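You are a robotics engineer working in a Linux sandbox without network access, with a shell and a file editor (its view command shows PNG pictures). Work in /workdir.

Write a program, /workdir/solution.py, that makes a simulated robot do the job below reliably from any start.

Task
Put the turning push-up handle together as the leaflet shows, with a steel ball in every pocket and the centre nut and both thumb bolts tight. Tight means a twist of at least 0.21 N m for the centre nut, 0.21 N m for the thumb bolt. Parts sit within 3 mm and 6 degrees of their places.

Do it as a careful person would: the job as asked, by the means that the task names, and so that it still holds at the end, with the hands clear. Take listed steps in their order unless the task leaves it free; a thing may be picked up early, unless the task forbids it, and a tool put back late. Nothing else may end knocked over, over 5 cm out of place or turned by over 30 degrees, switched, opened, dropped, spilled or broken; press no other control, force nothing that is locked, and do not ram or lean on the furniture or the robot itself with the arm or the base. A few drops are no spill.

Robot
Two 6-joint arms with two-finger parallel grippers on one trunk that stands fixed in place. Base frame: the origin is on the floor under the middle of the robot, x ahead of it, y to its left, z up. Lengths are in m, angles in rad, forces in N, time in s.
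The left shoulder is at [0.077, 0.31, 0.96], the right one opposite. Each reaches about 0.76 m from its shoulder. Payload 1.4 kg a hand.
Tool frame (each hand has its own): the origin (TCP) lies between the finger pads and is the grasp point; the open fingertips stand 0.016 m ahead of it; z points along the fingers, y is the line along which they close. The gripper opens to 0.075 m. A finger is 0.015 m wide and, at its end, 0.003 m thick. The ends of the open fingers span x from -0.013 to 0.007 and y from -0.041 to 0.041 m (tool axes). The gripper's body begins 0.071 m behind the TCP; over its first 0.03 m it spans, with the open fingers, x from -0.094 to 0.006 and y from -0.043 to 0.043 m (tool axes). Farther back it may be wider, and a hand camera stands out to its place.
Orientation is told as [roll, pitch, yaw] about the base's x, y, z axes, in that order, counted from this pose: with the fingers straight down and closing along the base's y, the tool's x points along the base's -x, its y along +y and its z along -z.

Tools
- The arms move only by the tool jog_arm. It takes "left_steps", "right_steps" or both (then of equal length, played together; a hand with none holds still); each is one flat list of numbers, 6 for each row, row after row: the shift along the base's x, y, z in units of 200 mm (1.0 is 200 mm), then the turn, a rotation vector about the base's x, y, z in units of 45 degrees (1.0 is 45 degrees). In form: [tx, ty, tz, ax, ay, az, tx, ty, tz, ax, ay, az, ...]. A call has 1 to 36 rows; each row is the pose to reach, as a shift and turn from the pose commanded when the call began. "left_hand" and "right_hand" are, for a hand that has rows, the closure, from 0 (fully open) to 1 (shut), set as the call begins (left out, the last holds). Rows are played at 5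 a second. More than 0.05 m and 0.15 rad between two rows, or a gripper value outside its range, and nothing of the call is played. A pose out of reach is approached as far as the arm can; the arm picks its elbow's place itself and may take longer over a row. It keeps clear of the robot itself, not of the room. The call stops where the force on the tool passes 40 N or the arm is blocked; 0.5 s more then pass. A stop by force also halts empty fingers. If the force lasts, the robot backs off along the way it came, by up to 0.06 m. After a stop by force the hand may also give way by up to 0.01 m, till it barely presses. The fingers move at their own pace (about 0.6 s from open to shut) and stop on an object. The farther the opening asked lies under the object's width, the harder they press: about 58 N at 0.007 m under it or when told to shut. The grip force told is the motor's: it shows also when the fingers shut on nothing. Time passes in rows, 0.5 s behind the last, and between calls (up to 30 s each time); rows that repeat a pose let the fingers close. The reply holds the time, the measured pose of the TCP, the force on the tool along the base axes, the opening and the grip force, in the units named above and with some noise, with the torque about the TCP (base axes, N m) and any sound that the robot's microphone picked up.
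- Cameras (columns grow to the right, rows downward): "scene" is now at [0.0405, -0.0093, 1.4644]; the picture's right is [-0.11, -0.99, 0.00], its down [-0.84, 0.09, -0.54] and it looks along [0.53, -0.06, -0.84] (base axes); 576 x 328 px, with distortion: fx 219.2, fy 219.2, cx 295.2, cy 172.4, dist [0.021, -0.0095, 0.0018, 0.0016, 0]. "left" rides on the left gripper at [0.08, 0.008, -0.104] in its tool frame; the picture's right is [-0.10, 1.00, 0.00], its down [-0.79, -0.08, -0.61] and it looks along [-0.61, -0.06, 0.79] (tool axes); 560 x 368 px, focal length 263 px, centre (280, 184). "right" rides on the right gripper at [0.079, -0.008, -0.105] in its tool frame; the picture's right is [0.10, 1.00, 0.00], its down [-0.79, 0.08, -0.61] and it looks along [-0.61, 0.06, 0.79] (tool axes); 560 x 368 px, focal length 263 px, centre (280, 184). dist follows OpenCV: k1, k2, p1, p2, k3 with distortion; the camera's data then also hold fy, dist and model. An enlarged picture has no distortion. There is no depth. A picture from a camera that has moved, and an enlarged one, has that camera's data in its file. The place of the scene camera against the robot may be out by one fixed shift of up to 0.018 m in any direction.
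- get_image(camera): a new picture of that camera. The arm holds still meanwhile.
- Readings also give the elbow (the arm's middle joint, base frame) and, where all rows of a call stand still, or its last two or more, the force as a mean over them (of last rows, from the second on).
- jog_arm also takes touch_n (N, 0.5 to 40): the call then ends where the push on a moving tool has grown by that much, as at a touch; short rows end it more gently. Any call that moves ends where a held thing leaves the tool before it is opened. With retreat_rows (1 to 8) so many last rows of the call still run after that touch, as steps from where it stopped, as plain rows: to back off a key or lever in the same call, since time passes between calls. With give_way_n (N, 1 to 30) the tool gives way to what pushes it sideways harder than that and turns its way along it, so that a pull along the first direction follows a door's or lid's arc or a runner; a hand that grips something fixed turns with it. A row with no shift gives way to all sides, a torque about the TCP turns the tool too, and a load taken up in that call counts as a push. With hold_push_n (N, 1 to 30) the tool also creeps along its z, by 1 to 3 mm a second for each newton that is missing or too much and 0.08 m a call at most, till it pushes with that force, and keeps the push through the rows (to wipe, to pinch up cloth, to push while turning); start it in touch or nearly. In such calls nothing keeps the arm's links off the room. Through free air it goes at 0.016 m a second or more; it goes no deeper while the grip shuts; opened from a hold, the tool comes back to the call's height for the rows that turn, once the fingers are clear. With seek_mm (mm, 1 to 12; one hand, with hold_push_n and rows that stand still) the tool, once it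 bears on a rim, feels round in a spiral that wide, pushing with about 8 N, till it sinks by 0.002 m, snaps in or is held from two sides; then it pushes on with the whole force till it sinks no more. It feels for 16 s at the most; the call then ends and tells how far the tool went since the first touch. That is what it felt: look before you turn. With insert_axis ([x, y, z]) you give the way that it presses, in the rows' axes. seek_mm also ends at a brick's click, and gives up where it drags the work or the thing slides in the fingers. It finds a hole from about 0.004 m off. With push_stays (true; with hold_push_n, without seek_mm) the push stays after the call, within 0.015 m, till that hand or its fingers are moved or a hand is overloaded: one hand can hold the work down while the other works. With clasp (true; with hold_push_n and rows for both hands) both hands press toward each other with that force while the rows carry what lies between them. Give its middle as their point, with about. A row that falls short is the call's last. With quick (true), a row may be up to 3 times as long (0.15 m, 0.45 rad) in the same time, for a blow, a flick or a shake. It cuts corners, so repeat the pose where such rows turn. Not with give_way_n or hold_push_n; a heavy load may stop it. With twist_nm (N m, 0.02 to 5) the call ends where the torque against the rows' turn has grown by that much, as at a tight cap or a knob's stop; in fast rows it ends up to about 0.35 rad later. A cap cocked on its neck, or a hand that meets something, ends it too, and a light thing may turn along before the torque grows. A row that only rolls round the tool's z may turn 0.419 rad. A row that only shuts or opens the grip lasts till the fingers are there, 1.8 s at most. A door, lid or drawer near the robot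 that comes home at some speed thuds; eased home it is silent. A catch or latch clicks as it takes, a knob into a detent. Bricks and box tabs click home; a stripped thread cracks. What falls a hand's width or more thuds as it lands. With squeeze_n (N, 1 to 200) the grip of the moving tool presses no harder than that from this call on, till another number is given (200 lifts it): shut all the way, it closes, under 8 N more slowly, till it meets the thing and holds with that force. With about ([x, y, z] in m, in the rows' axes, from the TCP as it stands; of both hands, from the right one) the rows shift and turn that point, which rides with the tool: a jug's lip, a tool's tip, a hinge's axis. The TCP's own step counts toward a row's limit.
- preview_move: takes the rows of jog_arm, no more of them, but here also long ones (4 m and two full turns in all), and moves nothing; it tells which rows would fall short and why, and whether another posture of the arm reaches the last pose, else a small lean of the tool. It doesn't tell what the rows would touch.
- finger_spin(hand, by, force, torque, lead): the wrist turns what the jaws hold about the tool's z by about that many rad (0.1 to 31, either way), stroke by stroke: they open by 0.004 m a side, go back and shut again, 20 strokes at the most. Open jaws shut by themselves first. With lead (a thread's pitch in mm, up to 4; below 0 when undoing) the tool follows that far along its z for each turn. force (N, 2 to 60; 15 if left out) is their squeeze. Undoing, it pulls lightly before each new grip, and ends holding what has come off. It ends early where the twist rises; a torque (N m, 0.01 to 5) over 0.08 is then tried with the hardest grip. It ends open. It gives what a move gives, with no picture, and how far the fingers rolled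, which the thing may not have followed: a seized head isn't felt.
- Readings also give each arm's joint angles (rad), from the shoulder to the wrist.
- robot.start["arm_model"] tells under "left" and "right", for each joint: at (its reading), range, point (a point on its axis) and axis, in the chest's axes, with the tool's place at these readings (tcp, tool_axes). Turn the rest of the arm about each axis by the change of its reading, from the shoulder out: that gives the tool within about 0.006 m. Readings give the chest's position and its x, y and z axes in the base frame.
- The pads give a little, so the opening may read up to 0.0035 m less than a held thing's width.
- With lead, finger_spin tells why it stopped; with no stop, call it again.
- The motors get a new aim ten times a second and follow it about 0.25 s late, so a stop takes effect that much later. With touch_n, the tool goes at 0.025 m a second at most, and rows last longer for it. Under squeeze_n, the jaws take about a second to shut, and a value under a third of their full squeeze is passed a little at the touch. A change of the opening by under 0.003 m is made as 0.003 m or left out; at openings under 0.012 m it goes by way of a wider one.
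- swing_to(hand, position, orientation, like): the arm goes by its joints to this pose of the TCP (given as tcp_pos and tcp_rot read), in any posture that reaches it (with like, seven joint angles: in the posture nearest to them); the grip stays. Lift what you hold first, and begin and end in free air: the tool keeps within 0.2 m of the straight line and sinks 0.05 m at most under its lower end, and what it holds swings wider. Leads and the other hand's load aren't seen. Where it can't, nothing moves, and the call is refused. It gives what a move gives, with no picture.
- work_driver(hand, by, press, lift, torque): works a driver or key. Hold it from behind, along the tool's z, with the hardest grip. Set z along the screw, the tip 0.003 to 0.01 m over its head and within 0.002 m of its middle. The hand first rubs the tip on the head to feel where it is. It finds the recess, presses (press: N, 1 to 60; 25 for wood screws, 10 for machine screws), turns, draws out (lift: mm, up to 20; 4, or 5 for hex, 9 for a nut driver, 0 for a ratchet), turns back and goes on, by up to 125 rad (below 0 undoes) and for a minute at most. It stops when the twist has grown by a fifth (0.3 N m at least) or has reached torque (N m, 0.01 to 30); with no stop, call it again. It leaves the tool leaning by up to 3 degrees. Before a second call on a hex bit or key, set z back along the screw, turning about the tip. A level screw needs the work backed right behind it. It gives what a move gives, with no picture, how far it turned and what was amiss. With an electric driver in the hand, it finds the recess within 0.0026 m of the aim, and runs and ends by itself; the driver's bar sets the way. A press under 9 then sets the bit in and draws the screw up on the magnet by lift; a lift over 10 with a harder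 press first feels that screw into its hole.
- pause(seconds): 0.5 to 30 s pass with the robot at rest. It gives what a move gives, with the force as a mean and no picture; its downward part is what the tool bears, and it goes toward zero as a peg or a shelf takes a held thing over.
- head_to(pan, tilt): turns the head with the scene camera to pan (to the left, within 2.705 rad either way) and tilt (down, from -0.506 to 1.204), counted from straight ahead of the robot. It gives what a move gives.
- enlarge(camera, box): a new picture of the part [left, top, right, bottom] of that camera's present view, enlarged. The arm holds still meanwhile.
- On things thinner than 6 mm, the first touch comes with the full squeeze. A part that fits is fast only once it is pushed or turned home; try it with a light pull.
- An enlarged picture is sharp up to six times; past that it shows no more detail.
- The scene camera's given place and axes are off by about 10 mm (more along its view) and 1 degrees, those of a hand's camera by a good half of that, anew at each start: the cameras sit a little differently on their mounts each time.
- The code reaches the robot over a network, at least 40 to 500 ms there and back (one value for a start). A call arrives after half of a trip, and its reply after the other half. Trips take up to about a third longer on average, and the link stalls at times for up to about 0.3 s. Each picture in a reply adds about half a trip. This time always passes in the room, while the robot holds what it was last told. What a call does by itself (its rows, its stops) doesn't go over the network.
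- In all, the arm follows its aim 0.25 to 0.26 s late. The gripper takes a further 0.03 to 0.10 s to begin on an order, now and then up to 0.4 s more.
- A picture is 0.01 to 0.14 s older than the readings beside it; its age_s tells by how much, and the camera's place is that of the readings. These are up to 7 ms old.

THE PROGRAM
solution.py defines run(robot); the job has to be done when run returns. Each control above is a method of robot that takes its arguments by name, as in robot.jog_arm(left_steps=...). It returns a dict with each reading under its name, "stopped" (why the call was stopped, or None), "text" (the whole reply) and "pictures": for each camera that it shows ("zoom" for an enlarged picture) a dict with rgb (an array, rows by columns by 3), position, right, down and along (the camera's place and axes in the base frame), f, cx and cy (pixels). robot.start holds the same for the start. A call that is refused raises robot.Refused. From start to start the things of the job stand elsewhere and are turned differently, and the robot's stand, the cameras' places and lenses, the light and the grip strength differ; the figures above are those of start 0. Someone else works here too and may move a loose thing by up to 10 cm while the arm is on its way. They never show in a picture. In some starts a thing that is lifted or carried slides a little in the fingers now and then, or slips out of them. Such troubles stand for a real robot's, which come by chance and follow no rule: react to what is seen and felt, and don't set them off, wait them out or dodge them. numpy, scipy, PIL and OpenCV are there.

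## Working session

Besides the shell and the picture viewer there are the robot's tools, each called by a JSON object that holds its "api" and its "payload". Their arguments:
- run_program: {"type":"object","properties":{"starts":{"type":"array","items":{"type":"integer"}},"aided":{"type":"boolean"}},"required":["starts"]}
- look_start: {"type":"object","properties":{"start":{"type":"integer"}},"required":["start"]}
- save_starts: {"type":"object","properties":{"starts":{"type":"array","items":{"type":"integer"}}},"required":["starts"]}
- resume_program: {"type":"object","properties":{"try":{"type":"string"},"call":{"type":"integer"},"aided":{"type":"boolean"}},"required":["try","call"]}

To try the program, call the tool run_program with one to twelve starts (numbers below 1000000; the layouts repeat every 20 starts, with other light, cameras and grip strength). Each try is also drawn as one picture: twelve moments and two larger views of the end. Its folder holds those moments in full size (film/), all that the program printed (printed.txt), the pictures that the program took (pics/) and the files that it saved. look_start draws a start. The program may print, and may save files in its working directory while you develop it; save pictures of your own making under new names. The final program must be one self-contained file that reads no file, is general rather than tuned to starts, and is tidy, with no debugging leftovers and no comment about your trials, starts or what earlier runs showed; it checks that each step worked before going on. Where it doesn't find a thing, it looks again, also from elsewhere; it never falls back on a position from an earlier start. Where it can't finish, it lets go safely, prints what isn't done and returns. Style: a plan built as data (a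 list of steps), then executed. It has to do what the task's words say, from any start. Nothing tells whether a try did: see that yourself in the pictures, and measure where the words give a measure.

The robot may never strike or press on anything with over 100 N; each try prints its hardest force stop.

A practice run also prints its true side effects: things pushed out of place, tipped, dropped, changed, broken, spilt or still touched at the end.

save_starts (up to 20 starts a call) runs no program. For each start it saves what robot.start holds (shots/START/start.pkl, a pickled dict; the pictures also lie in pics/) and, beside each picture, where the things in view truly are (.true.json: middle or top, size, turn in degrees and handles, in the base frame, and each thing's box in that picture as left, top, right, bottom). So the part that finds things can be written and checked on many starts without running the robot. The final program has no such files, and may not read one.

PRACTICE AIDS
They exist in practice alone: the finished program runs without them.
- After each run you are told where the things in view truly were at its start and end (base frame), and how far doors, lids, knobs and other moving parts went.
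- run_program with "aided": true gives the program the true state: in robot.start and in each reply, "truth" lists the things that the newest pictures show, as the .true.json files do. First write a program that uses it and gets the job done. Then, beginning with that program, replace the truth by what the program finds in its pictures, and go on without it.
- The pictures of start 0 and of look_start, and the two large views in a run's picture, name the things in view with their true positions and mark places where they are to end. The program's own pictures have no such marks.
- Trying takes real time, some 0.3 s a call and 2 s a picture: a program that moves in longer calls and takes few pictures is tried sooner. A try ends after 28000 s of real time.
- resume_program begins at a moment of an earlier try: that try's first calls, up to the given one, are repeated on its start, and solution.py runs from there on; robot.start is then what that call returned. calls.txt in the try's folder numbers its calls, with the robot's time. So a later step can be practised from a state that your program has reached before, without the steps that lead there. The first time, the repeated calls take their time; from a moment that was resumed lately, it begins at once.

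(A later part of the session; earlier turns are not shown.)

```bash
cd /workdir; cat src/d_fit.py src/f_room.py src/g_calibrate.py
```

```text
# ---------------------------------------------------------------- pictures and model fitting

class View:
    """One picture with its camera's pose and the things known to stand in its way."""

    def __init__(self, picture, camera=None, screens=()):
        self.rgb = np.ascontiguousarray(picture["rgb"][..., :3])
        self.f, self.centre = picture["f"], np.array([picture["cx"], picture["cy"]]) - 0.5
        self.size = np.array(self.rgb.shape[1::-1])
        U, _, V = np.linalg.svd(np.c_[picture["right"], picture["down"], picture["along"]])
        self.told = pose(U @ V, picture["position"])
        self.camera = self.told if camera is None else camera
        self.screens = list(screens)
        self.tones = cv2.GaussianBlur(np.log(self.rgb.astype(np.float32) + 20), (0, 0), 0.8)
        self._slopes = None

    def pixels(self, P):
        Q = apply(inv(self.camera), P)
        return self.f * Q[..., :2] / np.maximum(Q[..., 2:], 1e-3) + self.centre

    def rays(self, uv):
        xy = (np.asarray(uv, float) - self.centre) / self.f
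        return unit(np.concatenate([xy, np.ones_like(xy[..., :1])], -1)) @ self.camera[:3, :3].T

    def on_level(self, uv, z):
        rays, eye = self.rays(uv), self.camera[:3, 3]
        return eye + rays * (z - eye[2]) / np.minimum(rays[..., 2:], -1e-3)

    def scale(self, point):
        """Pixels to the metre at a point."""
        return self.f / norm(point - self.camera[:3, 3])

    def crop(self, point, span):
        """The part of the picture within `span` of a point."""
        middle, half = self.pixels(point), span * self.scale(point)
        (x0, y0), (x1, y1) = np.clip([middle - half, middle + half], (0, 0), self.size - 12).astype(int)
        right, down, along, position = self.camera[:3].T
        return View(dict(rgb=self.rgb[y0:y1 + 12, x0:x1 + 12], f=self.f, cx=self.centre[0] + 0.5 - x0,
                         cy=self.centre[1] + 0.5 - y0, right=right, down=down, along=along, position=position),
                    screens=self.screens)

    def shows(self, P, screens=(), border=4):
        uv = self.pixels(P)
        shown = ((uv > border) & (uv < self.size - 1 - border)).all(1)
        for shape, T in self.screens + list(screens):
            if shown.any():
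                local = inv(T)
                shown[shown] = ~shape.hides(apply(local, self.camera[:3, 3]), apply(local, P[shown]), -0.0006)
        return shown

    def trace(self, shape, T, screens=(), spacing=5):
        """Points, pixels and pixel normals of the edges that a part at T should show."""
        eye = apply(inv(T), self.camera[:3, 3])
        P, along = shape.outline(eye, spacing / self.scale(T[:3, 3]))
        free = ~shape.hides(eye, P)
        P, along = apply(T, P[free]), along[free] @ T[:3, :3].T
        shown = self.shows(P, screens)
        P, uv = P[shown], self.pixels(P[shown])
        along = unit(self.pixels(P + 1e-4 * along[shown]) - uv)
        return P, uv, np.c_[along[:, 1], -along[:, 0]]

    def colours(self, uv, image=None):
        uv = np.asarray(uv, np.float32)
        return cv2.remap(self.tones if image is None else image, uv[..., 0], uv[..., 1],
                         cv2.INTER_LINEAR, borderMode=cv2.BORDER_REPLICATE)

    def find_edges(self, uv, normal, spread):
        """Distance along each normal to the likeliest edge, and how clear that edge is."""
        reach = int(min(3 * spread + 2, 40))
        steps, along = np.arange(-reach - 1, reach + 2), np.c_[-normal[:, 1], normal[:, 0]]
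        line = sum(self.colours((uv + t * along)[:, None] + steps[:, None] * normal[:, None])
                   for t in (-1.5, 0, 1.5))
        slope = np.linalg.norm(line[:, 2:] - line[:, :-2], axis=2) / 6
        inner = slope[:, 1:-1]
        peaks = np.where((inner >= slope[:, 2:]) & (inner > slope[:, :-2]), inner, 0)
        best = (peaks / (peaks + 0.06) * np.exp(-0.5 * (steps[2:-2] / (1.5 * spread)) ** 2)).argmax(1)
        rows = np.arange(len(uv))
        a, b, c = (slope[rows, best + k] for k in range(3))
        distance = steps[2:-2][best] + np.clip(0.5 * (a - c) / np.minimum(a - 2 * b + c, -1e-6), -0.5, 0.5)
        return distance, np.where(peaks[rows, best] > 0, b * b / (b * b + 0.025 ** 2), 0)

    def slopes(self):
        """Edge strength in eight directions."""
        if self._slopes is None:
            gx, gy = (cv2.Sobel(self.tones, cv2.CV_32F, k, 1 - k, scale=1 / 8) for k in (1, 0))
            xx, xy, yy = (gx * gx).sum(2), (gx * gy).sum(2), (gy * gy).sum(2)
            strength = [np.sqrt(np.maximum(c * c * xx + 2 * c * s * xy + s * s * yy, 0))
                        for c, s in ((float(np.cos(a)), float(np.sin(a))) for a in np.arange(8) * np.pi / 8)]
            clear = [np.maximum(strength[k] - strength[k - 4], 0) for k in range(8)]
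            self._slopes = [cv2.GaussianBlur(g / (g + 0.04), (0, 0), 1.5) for g in clear]
        return self._slopes

    def best_shift(self, uv, normal, reach):
        """The shift in the picture that lays these edges best on the picture's, and its score."""
        bins = np.round(np.arctan2(normal[:, 1], normal[:, 0]) / (np.pi / 8)).astype(int) % 8
        padded = [cv2.copyMakeBorder(g, reach, reach, reach, reach, cv2.BORDER_CONSTANT) for g in self.slopes()]
        score = np.zeros((2 * reach + 1,) * 2, np.float32)
        for (x, y), k in zip(np.round(uv).astype(int), bins):
            score += padded[k][y:y + 2 * reach + 1, x:x + 2 * reach + 1]
        y, x = np.unravel_index(score.argmax(), score.shape)
        return np.array([x - reach, y - reach]), float(score.max()) / max(len(uv), 1)


@dataclass
class Fit:
    pose: np.ndarray
    quality: float                  # share of the expected edges that were found in place
    count: int                      # edge points that were expected
    weight: np.ndarray = None       # information about the shift and turn


def belief(shift, turn, axes=np.eye(3)):
    """Information matrix from the spreads of a shift and a turn along given axes."""
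    A = np.kron(np.eye(2), axes)
    spreads = np.r_[np.broadcast_to(shift, 3), np.broadcast_to(turn, 3)]
    return A @ np.diag(spreads ** -2.0) @ A.T


def fit(views, shape, T, prior, anchor=None, screens=(), spreads=(6, 4, 3, 2, 1.5, 1, 1)):
    """Moves a part's pose till its edges lie on the pictures', held to `anchor` by `prior`."""
    anchor = T if anchor is None else anchor
    shapes = shape if isinstance(shape, list) else [shape] * len(views)
    for spread in spreads:
        rates, distances, weights = [], [], []
        for view, model in zip(views, shapes):
            P, uv, normal = view.trace(model, T, screens)
            if len(P):
                distance, weight = view.find_edges(uv, normal, spread)
                rate = np.stack([((view.pixels(P + 1e-5 * e) - uv) * normal).sum(1) for e in np.eye(3)], 1) / 1e-5
                rates.append(np.c_[rate, np.cross(P - T[:3, 3], rate)])
                distances.append(distance)
                weights.append(weight)
        if sum(map(len, rates)) < 8:
            return Fit(T, 0.0, 0, np.zeros((6, 6)))
        J, distance, weight = np.vstack(rates), np.concatenate(distances), np.concatenate(weights)
        x, pull = np.zeros(6), prior @ offset(T, anchor)
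        for _ in range(4):
            trust = weight / (1 + ((distance - J @ x) / spread) ** 2) ** 2 / (4 * spread ** 2)
            H = J.T @ (J * trust[:, None])
            x = np.linalg.solve(H + prior, J.T @ (trust * distance) + pull)
        T = moved(T, x)
    found = weight * (abs(distance - J @ x) < 1.5)
    return Fit(T, float(found.mean()), len(found), H)


def slide(view, shape, T, reach, screens=(), level=True):
    """Shifts a part by up to `reach`, on its level or across the view, to where its edges show."""
    P, uv, normal = view.trace(shape, T, screens)
    if len(P) < 8:
        return T, 0.0
    middle = P.mean(0)
    shift, score = view.best_shift(uv, normal, int(np.clip(reach * view.scale(middle), 2, 150)))
    uv, eye = view.pixels(middle) + shift, view.camera[:3, 3]
    place = view.on_level(uv, middle[2]) if level else eye + view.rays(uv) * norm(middle - eye)
    return shifted(T, place - middle), score


def best_fit(views, shape, T, prior, screens=(), tries=16, enough=0.86):
    """Fits from T and from poses drawn round it, since an edge model can settle on the wrong edges."""
    chance, spread = np.random.default_rng(0), np.linalg.cholesky(np.linalg.inv(prior))
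    best = fit(views, shape, T, prior, screens=screens)
    for attempt in range(tries):
        if best.quality > enough:
            break
        start = moved(best.pose if attempt % 2 else T, spread @ chance.normal(0, 0.8, 6))
        best = max(best, fit(views, shape, start, prior, T, screens), key=lambda found: found.quality)
    return best
# ---------------------------------------------------------------- keeping clear

def tool_turn(yaw, pitch=0.0, lean=0.0):
    """Fingers down, pitched toward the camera's side, leaned about the tool's x and turned about the vertical."""
    return rz(yaw) @ ry(-pitch) @ rx(lean) @ DOWN


def stack(turns, place, tool_point=(0, 0, 0)):
    """Tool poses with these orientations that put a point of the tool at a place."""
    T = np.tile(np.eye(4), (len(turns), 1, 1))
    T[:, :3, :3] = turns
    T[:, :3, 3] = place - T[:, :3, :3] @ np.asarray(tool_point, float)
    return T


def all_shifted(T, d):
    T = T.copy()
    T[..., :3, 3] += d
    return T


WRIST_SPHERES = np.array([(0, 0, 0.085, 0.065), (0.07, 0, 0.025, 0.05), (-0.1, 0, 0.09, 0.06)])
LOOKING_TURNS = np.array([tool_turn(yaw * DEG, pitch * DEG, lean * DEG) for yaw in range(-180, 180, 20)
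                          for pitch in (-30, -15, 0, 15, 30) for lean in (-30, -15, 0, 15, 30)])


class Room:
    """What stands where, and ways for the arms between it."""

    def __init__(self):
        self.things, self.furniture = [], []
        self.chance = np.random.default_rng(0)

    def solids(self, ignore=()):
        return self.furniture + [s for t in self.things if t not in ignore and t.pose is not None for s in t.solids()]

    def screens(self, thing, ignore=()):
        """The things that may hide some of this one."""
        return [(t.kind.shape, t.pose) for t in self.things if t is not thing and t not in ignore and t.pose is not None
                and norm(t.middle - thing.middle) < t.kind.radius + thing.kind.radius + 0.06]

    def clearance(self, arm, tools, gap, ignore=(), load=None, grip=None, floor=TABLE_Z):
        """For each tool pose, how far the fingers and the load stay from other things; the rest of the hand
        and the wrist count as a little larger than they are."""
        spheres = hand_spheres(gap)
        spheres[:, 3] += 0.006 * (spheres[:, 3] > 0)
        if load is not None:
            points = apply(grip, skin(load.kind))
            spheres = np.vstack([spheres, np.c_[points, np.zeros(len(points))]])
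        P = np.einsum("nij,kj->nki", tools[:, :3, :3], spheres[:, :3]) + tools[:, None, :3, 3]
        q = arm.joints(tools, True)
        link = Rotation.from_euler("ZY", np.c_[q[:, 0], q[:, 1:4].sum(1)]).as_matrix()
        wrist = P[:, len(hand_spheres(gap)) - 1, None] + np.einsum("nij,kj->nki", link, WRIST_SPHERES[:, :3])
        P, radii = np.concatenate([P, wrist], 1), np.r_[spheres[:, 3], WRIST_SPHERES[:, 3]]
        gaps = np.minimum(distance_to(self.solids(ignore), P), P[..., 2] - floor)
        return (gaps - radii).min(1)

    def route(self, arm, end, margin=0.025):
        """Joint waypoints from where the arm is to the joint readings `end`, clear of everything."""
        start = inverse(arm.hand, arm.aim, True)
        ends = [arm.at(start), arm.at(end)]
        at_ends = self.clearance(arm, np.array(ends), arm.gap, load=arm.load, grip=arm.grip)

        def worst(points):
            lack = -1.0
                count = norm(arm.at(a)[:3, 3] - arm.at(b)[:3, 3]) / 0.012 + abs(a - b).max() / 0.12
                tools = np.array([arm.at(q) for q in np.linspace(a, b, int(np.clip(count, 3, 70)))])
                needed = np.min([gap - 0.002 + 0.2 * np.linalg.norm(tools[:, :3, 3] - T[:3, 3], axis=1)
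                                 for gap, T in zip(at_ends, ends)], 0)
                gaps = self.clearance(arm, tools, arm.gap, load=arm.load, grip=arm.grip)
                lack = max(lack, (np.minimum(needed, margin) - gaps).max())
            return lack

        def raised(q, rise):
            for back in (0, 0.3, 0.7, 1.2):
                T = arm.at(q)
                inward = unit((shoulder(arm.hand) - T[:3, 3]) * (1, 1, 0))
                up = arm.joints(shifted(T, rise * (EZ + back * inward)))
                if slack(up) > 0.01:
                    return up
            return q - (0, 2 * rise, 0, 0, 0, 0)

        routes = [[start, end]] + [[start, raised(start, rise), raised(end, rise), end] for rise in (0.04, 0.08, 0.13)]
        for points in routes:
            if worst(points) <= 0:
                return points[1:]
        for _ in range(30):
            rise = self.chance.uniform(0.03, 0.15)
            middle = arm.joints(pose(tool_turn(*self.chance.normal(0, (0.6, 0.2, 0.2))), np.r_[
                shoulder(arm.hand)[:2] + self.chance.uniform((0.18, -0.25), (0.38, 0.25)), 0.93 + rise]))
            points = [start, raised(start, rise), middle, raised(end, rise), end]
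            if slack(middle) > 0.05 and worst(points) <= 0:
                return points[1:]
        lack, best = min((worst(points), k) for k, points in enumerate(routes))
        if lack > 0.6 * margin:
            raise Trouble(f"the {arm.hand} arm has no free way")
        return routes[best][1:]

    def travel(self, arm, T):
        arm.sweep(self.route(arm, arm.joints(T, True)), 0.025 if arm.load else 0.04)

    def vantages(self, arm, point, ahead, margin=0.02):
        """Free tool poses from which the hand's camera sees a point, `ahead` of the fingers."""
        tools = stack(LOOKING_TURNS, point, (0, 0, ahead))
        tools = tools[slack(arm.joints(tools)) > 0.1]
        if len(tools):
            tools = tools[self.clearance(arm, tools, arm.gap, load=arm.load, grip=arm.grip) > margin]
        return tools
# ---------------------------------------------------------------- calibration

WIDE = (12, 9, 6, 4, 3, 2, 1.5, 1, 1)


def root(weight, floor):
    """Square root of an information matrix, after a floor is put under its spreads."""
    spread = np.linalg.inv(weight + belief(0.05, 0.5)) + np.linalg.inv(floor)
    return np.linalg.cholesky(np.linalg.inv(spread)).T


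class Calibration:
    """Finds an arm's errors from the sight of its own fingers and of things that rest on the table."""

    def __init__(self, arm):
        self.arm, self.sightings, self.fingers = arm, [], None

    def add(self, view, found, thing):
        self.sightings.append((inverse(self.arm.hand, view.read, True), inv(view.camera) @ found.pose,
                               root(found.weight, belief(0.0007, 0.15 * DEG)), thing))

    def solve(self, fixed=()):
        """Fits the errors, with the places of the things seen; a sighting that doesn't agree counts little."""
        arm = self.arm
        things = list(dict.fromkeys(sighting[3] for sighting in self.sightings))
        firmness = np.concatenate([[1 / (0.0003 if thing in fixed else 0.02)] * 2 + [2.0] for thing in things])

        def place(x, thing):
            dx, dy, turn = x[18:].reshape(-1, 3)[things.index(thing)]
            return moved(thing.pose, np.array([dx, dy, 0, 0, 0, turn]))

        def misses(x):
            arm.assume(x[:18])
            out = [x[:18] / ERROR_SPREADS, x[18:] * firmness]
            for q, seen, weight, thing in self.sightings:
                miss = weight @ offset(place(x, thing), arm.at(q) @ arm.mount @ seen)
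                out.append(miss / (1 + miss @ miss / 25) ** 0.25)
            if self.fingers:
                seen, weight = self.fingers
                out.append(weight @ offset(np.eye(4), arm.mount @ seen))
            return np.concatenate(out)

        result = least_squares(misses, np.r_[arm.errors, np.zeros(len(firmness))], x_scale=0.01, max_nfev=12)
        arm.assume(result.x[:18])
        for thing, T in [(thing, place(result.x, thing)) for thing in things]:
            thing.pose = T
        note("  rms", np.sqrt(np.mean(result.fun ** 2)).round(2)) if len(self.sightings) >= 7 else 0  # DEV

    def see_fingers(self):
        """Finds where the camera sits, from the fingers at two openings."""
        arm, views, shapes = self.arm, [], []
        for gap in (0.04, FULL_GAP):
            arm.open_to(gap, 4)
            view = arm.view(apply(arm.tool, (0, 0, 0.005)), 0.042)
            view.camera, view.screens = arm.mount, []
            views.append(view)
            shapes.append(finger_shape(arm.gap)[0])
        prior, fits = belief(0.008, 0.25 * DEG), []
        for depth in (-0.012, -0.006, 0, 0.006, 0.012):
            T = pose(p=depth * arm.mount[:3, 2])
            for view, shape in zip(views, shapes):
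                start = slide(view, shape, T, 0.018, level=False)[0]
                fits.append(fit(views, shapes, start, prior, np.eye(4), spreads=WIDE[2:]))
        best = max(fits, key=lambda found: found.quality)
        note("  fingers", round(best.quality, 2))  # DEV
        if best.quality > 0.55:
            self.fingers = inv(arm.mount) @ best.pose, root(best.weight, belief(0.0002, 0.3 * DEG))


def search(view, thing, reach, prior, screens=(), turns=(0.0,), level=True):
    """The best fit of a thing that may be up to `reach` from where it is believed to be."""
    shape, starts = thing.kind.shape, []
    for turn in turns:
        starts.append(slide(view, shape, thing.pose @ pose(rz(turn)), reach, screens, level))
    starts = [T for T, _ in sorted(starts, key=lambda start: -start[1])[:2]]
    fits = [fit([view], shape, T, prior, screens=screens, spreads=spreads) for T in starts for spreads in (WIDE, WIDE[3:])]
    return max(fits, key=lambda found: found.quality)


def calibrate(room, arm, base, fixed, count=7):
    """Looks at the base from postures that differ as much as can be."""
    arm.assume(np.zeros(18))
    arm.open_to(FULL_GAP)
    calibration, visited = Calibration(arm), []
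    for attempt in range(2 * count):
        tools = room.vantages(arm, base.middle, 0.11 if attempt < 2 else 0.085, 0.04 if attempt < 2 else 0.025)
        if not len(tools):
            tools = room.vantages(arm, base.middle, 0.15)
        q = arm.joints(tools)
        if visited:
            apart = np.min([np.linalg.norm((q - seen) * (2, 1, 1, 1, 1.5, 0.8), axis=1) for seen in visited], 0)
            choice = np.argmax(np.minimum(apart, 1.4) - 0.1 * abs(q - visited[-1]).max(1))
        else:
            choice = np.argmin(abs(q[:, 3:]).sum(1))
        visited.append(q[choice])
        room.travel(arm, tools[choice])
        known = len(calibration.sightings)
        view = arm.view(base.middle, (0.13, 0.1, 0.085)[min(known, 2)])
        reach = (0.045, 0.03, 0.015)[min(known, 2)]
        found = sighting(view, base, reach, room.screens(base))
        note("  cal", arm.hand, attempt, round(found.quality, 2), mm(offset(base.pose, found.pose)))  # DEV
        if found.quality > base.kind.clear:
            calibration.add(view, found, base)
            calibration.solve([base] if fixed else [])
        if not calibration.fingers and len(calibration.sightings) >= 3:
            calibration.see_fingers()
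        if len(calibration.sightings) >= count and calibration.fingers:
            calibration.solve([base] if fixed else [])
            note("  errors", mm(arm.errors))  # DEV
            return
    raise Trouble(f"the {arm.hand} arm could not be calibrated on the base")


def sighting(view, thing, reach, screens):
    """Fits all six degrees of a large thing's pose, for a camera that may be some degrees out."""
    prior = belief(0.02, 0.1)
    best = search(view, thing, reach, prior, screens, (0.0, -0.08, 0.08), level=False)
    chance = np.random.default_rng(0)
    for _ in range(8):
        if best.quality > 0.75:
            break
        start = moved(best.pose, chance.normal(0, (0.002, 0.002, 0.005, 0.04, 0.04, 0.05)))
        best = max(best, fit([view], thing.kind.shape, start, prior, screens=screens, spreads=WIDE),
                   key=lambda found: found.quality)
    return best
```

```bash
cd /workdir; cat src/j_survey.py; cat dev/t38.py; cat dev/mk.sh; cat dev/rig.py | head -150
```

```text
# ---------------------------------------------------------------- finding things on the table

MAP_PIXEL = 0.0008
MAP_LOW, MAP_HIGH = np.array([0.1, -0.72]), np.array([0.86, 0.72])


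def overhead(views):
    """Joins pictures taken from one point into one that looks straight down on the table."""
    eye = views[0].camera[:3, 3]
    height, width = np.round((MAP_HIGH - MAP_LOW) / MAP_PIXEL).astype(int)
    rows, columns = np.mgrid[:height, :width].astype(np.float32)
    ground = np.stack([MAP_HIGH[0] - rows * MAP_PIXEL, MAP_HIGH[1] - columns * MAP_PIXEL, TABLE_Z + 0 * rows], -1)
    total, weights = np.zeros((height, width, 3), np.float32), np.full((height, width), 1e-9, np.float32)
    for view in views:
        uv = view.pixels(ground).astype(np.float32)
        weight = (np.clip(np.minimum(uv, view.size - 1 - uv).min(-1), 0, 40) * (view.f / 1000) ** 6).astype(np.float32)
        total += weight[..., None] * view.colours(uv, view.rgb)
        weights += weight
    cy, cx = (MAP_HIGH - eye[:2]) / MAP_PIXEL + 0.5
    return View(dict(rgb=(total / weights[..., None]).astype(np.uint8), f=(eye[2] - TABLE_Z) / MAP_PIXEL, cx=cx, cy=cy,
                     right=-EY, down=-EX, along=-EZ, position=eye))


def hue_masks(view):
    """Where the picture has each of the colours that matter, judged against the table's."""
    tones = view.tones
    light, red, yellow = tones.mean(2), tones[..., 0] - tones[..., 1], tones[..., 1] - tones[..., 2]
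    beige = (abs(yellow - 0.175) < 0.09) & (abs(red - 0.17) < 0.15) & (light > 4.2)
    if beige.sum() < 500:
        raise Trouble("no table in the picture")
    for _ in range(2):
        light, red, yellow = (channel - np.median(channel[beige]) for channel in (light, red, yellow))
        beige = (abs(yellow) < 0.06) & (abs(red) < 0.06) & (light > -0.7)
    neutral = (yellow < -0.07) & (red < 0.25) & view.rgb.any(2)
    smooth = cv2.GaussianBlur(light, (0, 0), 1.5)
    return dict(table=beige, red=red > 0.35, wood=(yellow > 0.08) & (yellow < 0.3) & (red < 0.35), bronze=yellow > 0.29,
                dark=(red < 0.1) & (neutral & (smooth < -0.2) | (smooth < -0.7)), steel=neutral & (smooth > -0.33),
                white=neutral & (red < -0.035) & (light > 0.0))


def disk(radius):
    return cv2.getStructuringElement(cv2.MORPH_ELLIPSE, (2 * int(radius / MAP_PIXEL) + 1,) * 2)


def largest_patch(mask):
    """Convex outline of the largest patch in a mask, without its thin offshoots."""
    solid = ndimage.binary_fill_holes(np.pad(cv2.morphologyEx(mask.astype(np.uint8), cv2.MORPH_CLOSE, disk(0.002)),
                                             ((1, 0), (0, 0)), constant_values=1))[1:]
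    solid = cv2.morphologyEx(solid.astype(np.uint8), cv2.MORPH_OPEN, disk(0.008))
    outlines = cv2.findContours(solid, cv2.RETR_EXTERNAL, cv2.CHAIN_APPROX_SIMPLE)[0]
    return cv2.convexHull(max(outlines, key=cv2.contourArea))[:, 0] if outlines else None


def silhouette(solids, project, size, grow=0.0):
    mask = np.zeros(size[::-1], np.uint8)
    for frame, half, is_round in solids:
        ring = [rz(a)[:2, 0] for a in np.arange(24) * np.pi / 12] if is_round else itertools.product((-1, 1), repeat=2)
        P = apply(frame, [(half + grow) * (x, y, z) for x, y in ring for z in (-1, 1)])
        cv2.fillConvexPoly(mask, cv2.convexHull(np.round(8 * project(P)).astype(np.int32)), 1, shift=3)
    return mask > 0


def rests(turn, height, span, step=10):
    """Poses on the table with one turn, at headings up to `span` degrees."""
    return [pose(rz(yaw * DEG) @ turn, (0, 0, TABLE_Z + height)) for yaw in range(0, span, step)]


UP, FALLEN = np.eye(3), ry(np.pi / 2)
SIGNS = {  # a kind's colour, and for each way it can rest, the solids of that colour and the poses
    BASE: ("dark", [(BASE.solids[:1], rests(UP, 0, 60, 6))]),
    DISC: ("red", [(DISC.solids[:1], rests(UP, 0, 180, 6))]),
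    TRAY: ("wood", [(TRAY.solids[:1], rests(UP, 0, 180, 6))]),
    BLOCK: ("wood", [(BLOCK.solids, rests(UP, 0, 180, 6))]),
    BAR: ("dark", [(BAR.solids, sum((rests(rx(roll * DEG), 0.016, 180) for roll in range(0, 180, 30)), []))]),
    REST: ("wood", [(REST.solids, rests(UP, 0, 180, 6))]),
    NUT: ("dark", [([cylinder(0.014, 0.006, 0.0166)], rests(UP, 0, 60, 15))]),
    BOLT: ("red", [(BOLT.solids[1:2], rests(ry(82.5 * DEG), 0.0028, 360, 6))]),
    BUSH: ("bronze", [(BUSH.solids, rests(UP, 0, 1)), (BUSH.solids, rests(FALLEN, 0.01, 180, 15))]),
    UPRIGHT: ("steel", [([cylinder(0.0105, 0.054, 0.058)], rests(UP, 0, 1)),
                        ([cylinder(0.007, 0, SPIGOT_TOP)], rests(FALLEN, 0.011, 360))]),
    BALL: ("steel", [([cylinder(0.007, -0.001, 0.001)], rests(UP, BALL_RADIUS, 1))]),
}
FIXTURES = (TRAY, BLOCK, REST)
SUPPORTS = (BASE, DISC) + FIXTURES
SURE = 0.22


def play_about(thing, pivot, shifts, turns):
    """Information matrix for a thing that may shift along these vectors and turn about these, round a pivot."""
    spread, lever = np.zeros((6, 6)), np.eye(6)
    spread[:3, :3], spread[3:, 3:] = (np.transpose(vectors) @ vectors for vectors in (shifts, turns))
    lever[:3, 3:] = np.cross(np.eye(3), thing.pose[:3, 3] - pivot).T
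    return np.linalg.inv(lever @ spread @ lever.T)


def resting(thing, shift, height):
    """What is believed of a loose thing: it may turn about the vertical and roll, but hardly tip."""
    tip = 0.04 if thing.kind is BOLT else 0.004
    return play_about(thing, thing.middle, np.diag([shift, shift, height]),
                      np.vstack([tip * np.eye(3), 0.1 * EZ, 0.25 * thing.axis]))


def along_sight(T, point, eye, rise):
    """T raised along the line of sight to one of its points."""
    return shifted(T, (eye - point) * rise / (eye - point)[2])


def settled(thing, supports, eye):
    """The pose of a thing, found as if on the table, once it is raised onto what it lies on."""
    for support in supports if thing.kind not in SUPPORTS else ():
        _, half, is_round = support.kind.solids[0]
        rise = support.pose[2, 3] + 2 * half[2] - TABLE_Z
        if support.kind is REST:
            rise, half = 0.006, np.array([0.025, 0.008]) * (abs(thing.axis @ support.pose[:3, 0]) > 0.98)
        raised = Thing(thing.kind, along_sight(thing.pose, thing.middle, eye, rise))
        x, y, _ = abs(apply(inv(support.pose), raised.middle))
        if np.hypot(x, y) < half[0] if is_round else x < half[0] and y < half[1]:
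            return raised.pose
    return thing.pose


class Finder:
    """Finds things in a picture from overhead: by colour and size first, then by their edges."""

    def __init__(self, view, blanks=()):
        self.view, self.masks, self.screens, self.supports = view, hue_masks(view), [], []
        self.blanks = blanks    # things that were looked for in vain
        self.log = []  # DEV
        self.covered, self.region = np.zeros(view.size[::-1], bool), np.ones(view.size[::-1], bool)

    def keep_to(self, table):
        self.region = table.region(self.view, 0.03)
        self.masks["dark"] &= table.region(self.view, -0.002)
        self.masks["steel"] &= table.region(self.view, 0.03, -0.012)

    def explain(self, thing, grow=0.002):
        """Takes what a known thing accounts for out of the masks."""
        view, kind = self.view, thing.kind
        shadow = silhouette(thing.solids(), view.pixels, view.size, grow)
        for hue in ("wood",) if kind in FIXTURES else ("dark",) if kind is BASE else self.masks:
            self.masks[hue] = self.masks[hue] & ~shadow
        if kind is BASE and shadow.any():
            light = view.tones.mean(2)
            self.masks["steel"] &= ~shadow | (light > np.median(light[shadow]) + 0.22)
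            self.masks["steel"] &= ~silhouette(thing.solids()[1:2], view.pixels, view.size, 0.002)
        if kind in SUPPORTS:
            self.supports.insert(0, thing)
        self.covered |= shadow
        self.screens.append((kind.shape, thing.pose))

    def spots(self, kind, patch, poses, count):
        """Where the kind's colour shows in the outline of the patch: for each spot the share and the poses."""
        mask = self.masks[SIGNS[kind][0]] + np.float32(0.6 * (kind in FIXTURES)) * self.covered
        mask = cv2.resize(mask.astype(np.float32), None, fx=0.5, fy=0.5, interpolation=cv2.INTER_AREA)
        half, shares, known = int((1.1 * kind.radius + 0.008) / MAP_PIXEL / 2), [], {}
        for T in poses:
            solids, middle = [(T @ frame, *more) for frame, *more in patch], (T @ patch[0][0])[:3, 3]
            heading_matters = kind not in (BASE, DISC, NUT, BOLT)
            key = round(heading(T[:3, 0 if kind is BAR or kind in FIXTURES else 2]), 2) * heading_matters
            if key not in known:
                inner, near, far = (silhouette(solids, lambda P: half - (P - middle)[:, 1::-1] / MAP_PIXEL / 2,
                                               (2 * half + 1,) * 2, grow and grow + 0.08 * patch[0][1].max())
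                                    for grow in (0, 0.003, 0.007))
                kernel = inner / inner.sum() - 0.7 * (far & ~near) / (far & ~near).sum()
                known[key] = cv2.filter2D(mask, -1, kernel.astype(np.float32), borderType=cv2.BORDER_CONSTANT)
            shares.append(known[key])
        best = np.max(list(known.values()), 0) * self.region[:2 * len(mask):2, :2 * mask.shape[1]:2]
        for _ in range(count):
            y, x = np.unravel_index(best.argmax(), best.shape)
            if best[y, x] < 0.22:
                break
            middles = [(T, (T @ patch[0][0])[:3, 3]) for T, share in zip(poses, shares) if share[y, x] > 0.85 * best[y, x]]
            yield float(best[y, x]), [shifted(T, self.view.on_level((2 * x + 0.5, 2 * y + 0.5), middle[2]) - middle)
                                      for T, middle in middles]
            cv2.circle(best, (int(x), int(y)), int(0.55 * half), 0, -1)

    def candidates(self, kind, count, rise=0.0, height=0.004):
        """Scores and things fitted at the likeliest spots, the best first, and how high each seemed to float."""
        found, eye = [], self.view.camera[:3, 3]
        for patch, poses in SIGNS[kind][1]:
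            for share, starts in self.spots(kind, patch, [shifted(T, rise * EZ) for T in poses], count):
                starts = [settled(Thing(kind, T), self.supports, eye) for T in starts]
                part = self.view.crop(Thing(kind, starts[0]).middle, 2 * kind.radius + 0.015)
                starts = sorted((slide(part, kind.shape, T, 0.003 + 0.12 * kind.radius, self.screens) for T in starts),
                                key=lambda start: -start[1])
                best = max((fit([part], kind.shape, T, resting(Thing(kind, T), 0.003, height), screens=self.screens,
                                spreads=(3, 2, 1.5, 1, 1)) for T, _ in starts[:6]), key=lambda found: found.quality)
                thing = Thing(kind, best.pose)
                afloat = thing.middle[2] - Thing(kind, starts[0][0]).middle[2]
                thing.pose = along_sight(thing.pose, thing.middle, eye, -afloat)
                found.append((share * best.quality, thing, rise + afloat))
        return sorted(found, key=lambda entry: -entry[0])

    def find(self, kind, count):
        things = []
        for score, thing, _ in self.candidates(kind, 3 * count + 2) if count else ():
            doubted = [blank for blank in self.blanks if blank.kind is kind and score < 0.5]
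            apart = all(norm(thing.middle - other.middle) > 0.014 for other in things + doubted)
            self.log.append((kind.name, round(score, 2), apart and len(things) < count, thing.middle))  # DEV
            if score > SURE and apart and len(things) < count:
                things.append(thing)
        for thing in things:
            self.explain(thing)
        return things

    def find_all(self, counts):
        """So many things of each kind, the large ones first, each on what it lies on."""
        things = [thing for kind in SIGNS for thing in self.find(kind, counts.get(kind, 0))]
        for bar in (thing for thing in things if thing.kind is BAR):
            bar.pose = settled(bar, [thing for thing in things if thing.kind is REST], self.view.camera[:3, 3])
        return things

    def height_error(self):
        """How much higher than it is the table seems to be, judged by the size of the handle's base."""
        found = [entry for rise in (-0.04, -0.02, 0, 0.02, 0.04) for entry in self.candidates(BASE, 1, rise, 0.02)]
        if not found:
            raise Trouble("the handle's base isn't in view")
        return max(found, key=lambda entry: entry[0])[2]


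class Table:
    """The table's outline, and the furniture round it, from the picture from overhead."""

    def __init__(self, finder):
        view, masks = finder.view, finder.masks
        top = largest_patch(cv2.morphologyEx(masks["table"].astype(np.uint8), cv2.MORPH_OPEN, disk(0.008)))
        if top is None:
            raise Trouble("the table isn't in view")
        corners = view.on_level(cv2.boxPoints(cv2.minAreaRect(top)), TABLE_Z)
        self.pose = standing(corners.mean(0), wrap(heading(corners[1] - corners[0]), np.pi / 2))
        self.half = abs(apply(inv(self.pose), corners[0]))
        depth, width, _ = self.half
        self.furniture = [brick((depth, -2, 0), (depth + 1, 2, 2)),                 # wall
                          brick((-depth - 0.1, width + 0.04, 0), (1, 2, 0.23)),     # tool chest
                          brick((-0.05, -2, 0), (1, -width - 0.06, 0.09))]          # boxes on the side table
        self.leaflet = []
        sheet = largest_patch(masks["white"])
        if sheet is not None and cv2.contourArea(sheet) * MAP_PIXEL ** 2 > 0.01:
            P = apply(inv(self.pose), view.on_level(sheet, TABLE_Z))
            left, right = P[np.argmax(P @ (-1, 0.3, 0))], P[np.argmax(P @ (-1, -0.3, 0))]
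            foot = pose(rz(heading(left - right) - np.pi / 2), (left + right) / 2)
            side = norm(left - right) / 2 + 0.005
            board, plate = brick((-0.003, -side, 0), (0.03, side, 0.32)), brick((0, -side, 0), (0.15, side, 0.003))
            self.leaflet = [(foot @ pose(ry(25 * DEG)) @ board[0], *board[1:]), (foot @ plate[0], *plate[1:])]

    def solids(self):
        return [(self.pose @ frame, *more) for frame, *more in self.furniture + self.leaflet]

    def region(self, view, aside, ahead=0.0):
        """The part of a picture that shows the table top, and so much beyond its edges."""
        frame, half, _ = brick(-self.half - (ahead / 2, aside, 0), self.half + (ahead, aside, 0.001))
        top = silhouette([(self.pose @ frame, half, False)], view.pixels, view.size)
        return top & ~silhouette([(self.pose @ frame @ pose(p=(0.002 - half[0], 0, 0)), half * (0.06, 1, 1), False)
                                  for frame, half, _ in self.leaflet[:1]], view.pixels, view.size)

    def free_spots(self, margin):
        """Points on the table top, well inside its edges."""
        xs, ys = (np.arange(margin - half, half - margin, 0.02) for half in self.half[:2])
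        return apply(self.pose, [(x, y, 0) for x in xs for y in ys])


def head_picture(robot):
    """The table as the head's camera sees it, put together from enlarged pictures."""
    robot.head_to(pan=0.0, tilt=1.0)
    whole, tiles = View(robot.get_image(camera="scene")["pictures"]["scene"]), []
    for x, y, span in [(0.52, 0, 0.75)] + list(itertools.product((0.3, 0.49, 0.68), (0.45, 0.15, -0.15, -0.45), [0.22])):
        point = np.array([x, y, TABLE_Z])
        size = whole.size / np.clip(whole.size[0] / 2 / (whole.scale(point) * span), 1, 6)
        corner = np.clip(whole.pixels(point) - size / 2, 0, whole.size - size)
        reply = robot.enlarge(camera="scene", box=np.r_[corner, corner + size].round(2).tolist())
        tiles.append(View(reply["pictures"]["zoom"]))
    return overhead(tiles)
exec(open('dev/off.py').read())
def gleam(view,centre):
    ring=np.array([r*rz(a)[:2,0] for r in (0.25,0.5,0.75) for a in np.arange(12)*np.pi/6+r])
    uv=view.pixels(centre)+ring*BALL_RADIUS*view.scale(centre)
    return view.colours(uv[None])[0].mean(1)
rows=[]
for run in [f'048_start{s}' for s in (2,5,10,11,12,13,14,15,16,17,18,19)]:
    C=calls(run); PM=picmap(run,C); S=stepcalls(run)
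    for step in (1,2,8):
        if step not in S: continue
        b=load(f'runs/{run}/step{step}.pkl'); lo=S[step-1] if step<3 else S[8]
        g=[n for n in range(lo,lo+200) if n<len(C) and C[n][0]=='get_image']
        if step==1: continue
        n0=g[0] if step==8 else [n for n in g if n<S[2]][-1]
        view=overhead([View(opic(run,PM[n])) for n in range(n0+1,n0+14)]); view.camera=b.head_error@view.camera
        f=Finder(view); f.keep_to(Table(f)); base=f.candidates(BASE,3)[0][1]
        balls=[np.array(t['centre']) for t in C[n0][2]['truth'] if 'ball' in t['name']]; bc=[np.array(t['centre']) for t in C[n0][2]['truth'] if 'base' in t['name']][0]
        ref=np.median([gleam(view,apply(base.pose,rz(np.pi/6)@p+PLATE_TOP*EZ)) for p in POCKETS])
        o=[]
        for p in POCKETS:
            c=apply(base.pose,p+.02*EZ); full=any(norm((x-bc-(c-base.middle))[:2])<.006 for x in balls); L=gleam(view,c)-ref
            o.append((full,L.mean(),L.std(),np.percentile(L,85)))
        o=np.array(o); print(run,step,int(o[:,0].sum()),'mean',o[:,1].min().round(2),o[:,1].max().round(2),'std',o[:,2].min().round(2),o[:,2].max().round(2),'p85',o[:,3].min().round(2),o[:,3].max().round(2))
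        if step==8: rows.append(cv2.resize(view.crop(base.middle,.09).rgb,(240,240)))
grid(rows,4)
#!/bin/bash
# usage: mk.sh 'resume,upto args'  -> snapshot of src + solution stub
n=$(date +%d%H%M%S); cp -r /workdir/src /workdir/snap/$n
cat > /workdir/solution.py <<F
SRC='/workdir/snap/$n'
exec(open('/workdir/dev/rig.py').read())
$2
def run(robot): dev_run(robot,$1)
F
"""Dev harness: logging proxy, notes, checkpoints."""
import glob,pickle,json,sys,time,os,traceback
def note(*a): print(*a)
def brief(t): return ' | '.join(l for l in t.split('\n') if l and not l.startswith(('left_','right_','chest','head pan','clock','left joints','right joints')))[:300]
def mm(x): return (np.array(x)*1000).round(1)
for _f in sorted(glob.glob(os.environ.get('SRC',globals().get('SRC','/workdir/src'))+'/*.py')): exec(compile(open(_f).read(),_f,'exec'))
np.set_printoptions(precision=3,suppress=True,linewidth=170,legacy='1.25')
KINDS={k.name:k for k in (BASE,BALL,BUSH,NUT,UPRIGHT,DISC,BAR,BOLT,TRAY,REST,BLOCK)}
NAMES={'handle base':BASE,'steel ball':BALL,'bronze bush':BUSH,'centre nut':NUT,'upright':UPRIGHT,'turning disc':DISC,'grip bar':BAR,'thumb bolt':BOLT}
class Logged:
    def __init__(s,robot):
        s.robot=robot; s.start=robot.start; s.Refused=robot.Refused; s.n=0; s.pics=0; s.f=open('calls.pkl','wb'); s.truth=robot.start.get('truth') or []; s.last=robot.start
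        s.dump('start',{},robot.start)
    def dump(s,name,k,r):
        e={a:b for a,b in r.items() if a!='pictures'}
        e['pictures']={c:{a:b for a,b in p.items() if a!='rgb'} for c,p in r.get('pictures',{}).items()}
        pickle.dump((name,k,e),s.f); s.f.flush()
    def __getattr__(s,name):
        def call(**k):
            r=getattr(s.robot,name)(**k); s.n+=1; s.dump(name,k,r)
            if 'clock' in r: s.last=r
            if r.get('truth'): s.truth=r['truth']
            if name=='jog_arm':
                t=brief(r['text'])
                if any(w in t for w in ('thud','crack','click','sound','micro')): print('   SOUND',s.n,t)
            return r
        return call
def calls(folder):
    f=open(f'/workdir/runs/{folder}/calls.pkl','rb'); out=[]
    while True:
        try: out.append(pickle.load(f))
        except EOFError: return out
def slants(way): return [round(float(np.degrees(np.arccos(-T[2,2])))) for T in (way.tool,way.target@way.grasp)]
def surveyed(bench,finder):
    low={}
    for n,sc,ok,_ in finder.log:
        if ok: low[n]=min(low.get(n,9),sc)
    miss=[k.name for k,n in STOCK.items() if sum(t.kind is k for t in bench.room.things)<n]
    print('  survey base',bench.handle['base'].middle,'weak',{k:v for k,v in low.items() if v<.4},'missing',miss,'built',len(bench.handle))
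    if not os.path.exists('map.pkl'): pickle.dump(dict(rgb=finder.view.rgb,f=finder.view.f,cx=finder.view.centre[0]+.5,cy=finder.view.centre[1]+.5,**dict(zip(('right','down','along','position'),finder.view.told[:3].T))),open('map.pkl','wb'))
def ball_dev(bench,arm,ball):
    e=[k for k in bench.empty_pockets() if norm((bench.pocket(k)-ball.pose)[:3,3])>.01]
    if e: print('  EMPTY',end=''); bench.measure(arm,Thing(BALL,bench.pocket(e[0])),reach=.003)
MID={'base':.027,'ball':0,'bush':.013,'disc':.013,'nut':.0083,'upright':.0305,'bar':0,'bolt':.0455}
def look_dev(bench,arm,part,place):
    if not bench.robot.truth: return
    def err(kind,T):
        p=apply(T,MID[kind.name]*EZ); c=[np.array(t['centre']) for t in bench.robot.truth if NAMES.get(t['name']) is kind]
        return min((p-x for x in c),key=norm) if c else np.full(3,np.nan)
    e=err(arm.load.kind,arm.held)-err(part.kind,part.pose); d=unit(place[:3,3]-(arm.tool@arm.mount)[:3,3]); h=unit(d*(1,1,0))
    print('  LOOK',arm.load.kind.name,'at',mm((arm.held-place)[:3,3]),'err fwd/side/up',mm([e@h,e@np.cross(EZ,h),e[2]]),'sight',round(np.degrees(np.arccos(-d[2]))),'tilt',round(tilt(arm.held)/DEG,1))
class P_(pickle.Pickler):
    def persistent_id(s,o):
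        if isinstance(o,Kind): return o.name
        if isinstance(o,Logged): return 'robot'
def save(bench,name):
    def enc(o):
        if isinstance(o,Kind): return ('K',o.name)
    ids={}
    def conv(o):
        if isinstance(o,Kind): return ('$kind',o.name)
        if isinstance(o,Logged): return ('$robot',)
        if type(o).__name__ in ('Bench','Room','Arm','Thing','Table','Way'):
            if id(o) in ids: return ('$ref',id(o))
            ids[id(o)]=1; return ('$obj',id(o),type(o).__name__,{k:conv(v) for k,v in vars(o).items()})
        if isinstance(o,list): return [conv(v) for v in o]
        if isinstance(o,dict): return {k:conv(v) for k,v in o.items()}
        return o
    pickle.dump(conv(bench),open(name,'wb'))
def load(path,robot=None):
    objs={}
    def back(o):
        if isinstance(o,tuple) and len(o) and isinstance(o[0],str) and o[0][0]=='$':
            if o[0]=='$kind': return KINDS[o[1]]
            if o[0]=='$robot': return robot
            if o[0]=='$ref': return objs[o[1]]
            x=objs[o[1]]=object.__new__(globals()[o[2]])
            for k,v in o[3].items(): setattr(x,k,back(v))
            return x
        if isinstance(o,list): return [back(v) for v in o]
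        if isinstance(o,dict): return {k:back(v) for k,v in o.items()}
        return o
    return back(pickle.load(open(path,'rb')))
def truth_near(robot,bench):
    b=[t for t in robot.truth if t['name']=='handle base'] ; c=np.array(b[0]['centre']) if b else bench.handle['base'].middle
    return ' '.join(f"{t['name'].split()[-1]}{mm(np.array(t['centre'])-c*(1,1,0)-(0,0,.74)).round().astype(int).tolist()}{'t%d'%t['tilt'] if t['tilt'] else ''}".replace(' ','') for t in robot.truth if t['name'] in NAMES and norm((np.array(t['centre'])-c)[:2])<.08 and (t['name']!='steel ball' or 'bush' not in bench.handle))
def dev_run(robot,**k):
    out=sys.stdout; sys.stdout=open('log.txt','w',buffering=1)
    try: dev_run_(robot,**k)
    finally: sys.stdout=out; L=open('log.txt').read().split('\n'); print([l[:70] for l in L if l[:1] not in ' S'][-4:])
def dev_run_(robot,resume=None,upto=99):
    robot=Logged(robot); first=0; t0=time.time()
    if resume:
        folder,first=resume; bench=load(f'/workdir/runs/{folder}/step{first}.pkl',robot)
    else: bench=Bench(robot)
    for index,step in list(enumerate(PLAN))[first:upto]:
        save(bench,f'step{index}.pkl'); print(f'STEP {index} {step.what} @call {robot.n} t={time.time()-t0:.0f}')
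        try: ok=carry_out(bench,step)
        except Exception: print('CRASH',traceback.format_exc()[-900:]); return
        if robot.truth and index>1: print('  TRUTH',truth_near(robot,bench))
        if not ok:
            print('FAILED',index,step.what)
            try: bench.make_safe()
            except Trouble as e: print('safe',e)
            return
    save(bench,f'step{upto}.pkl'); print('DONE @call',robot.n,f't={time.time()-t0:.0f}')
```

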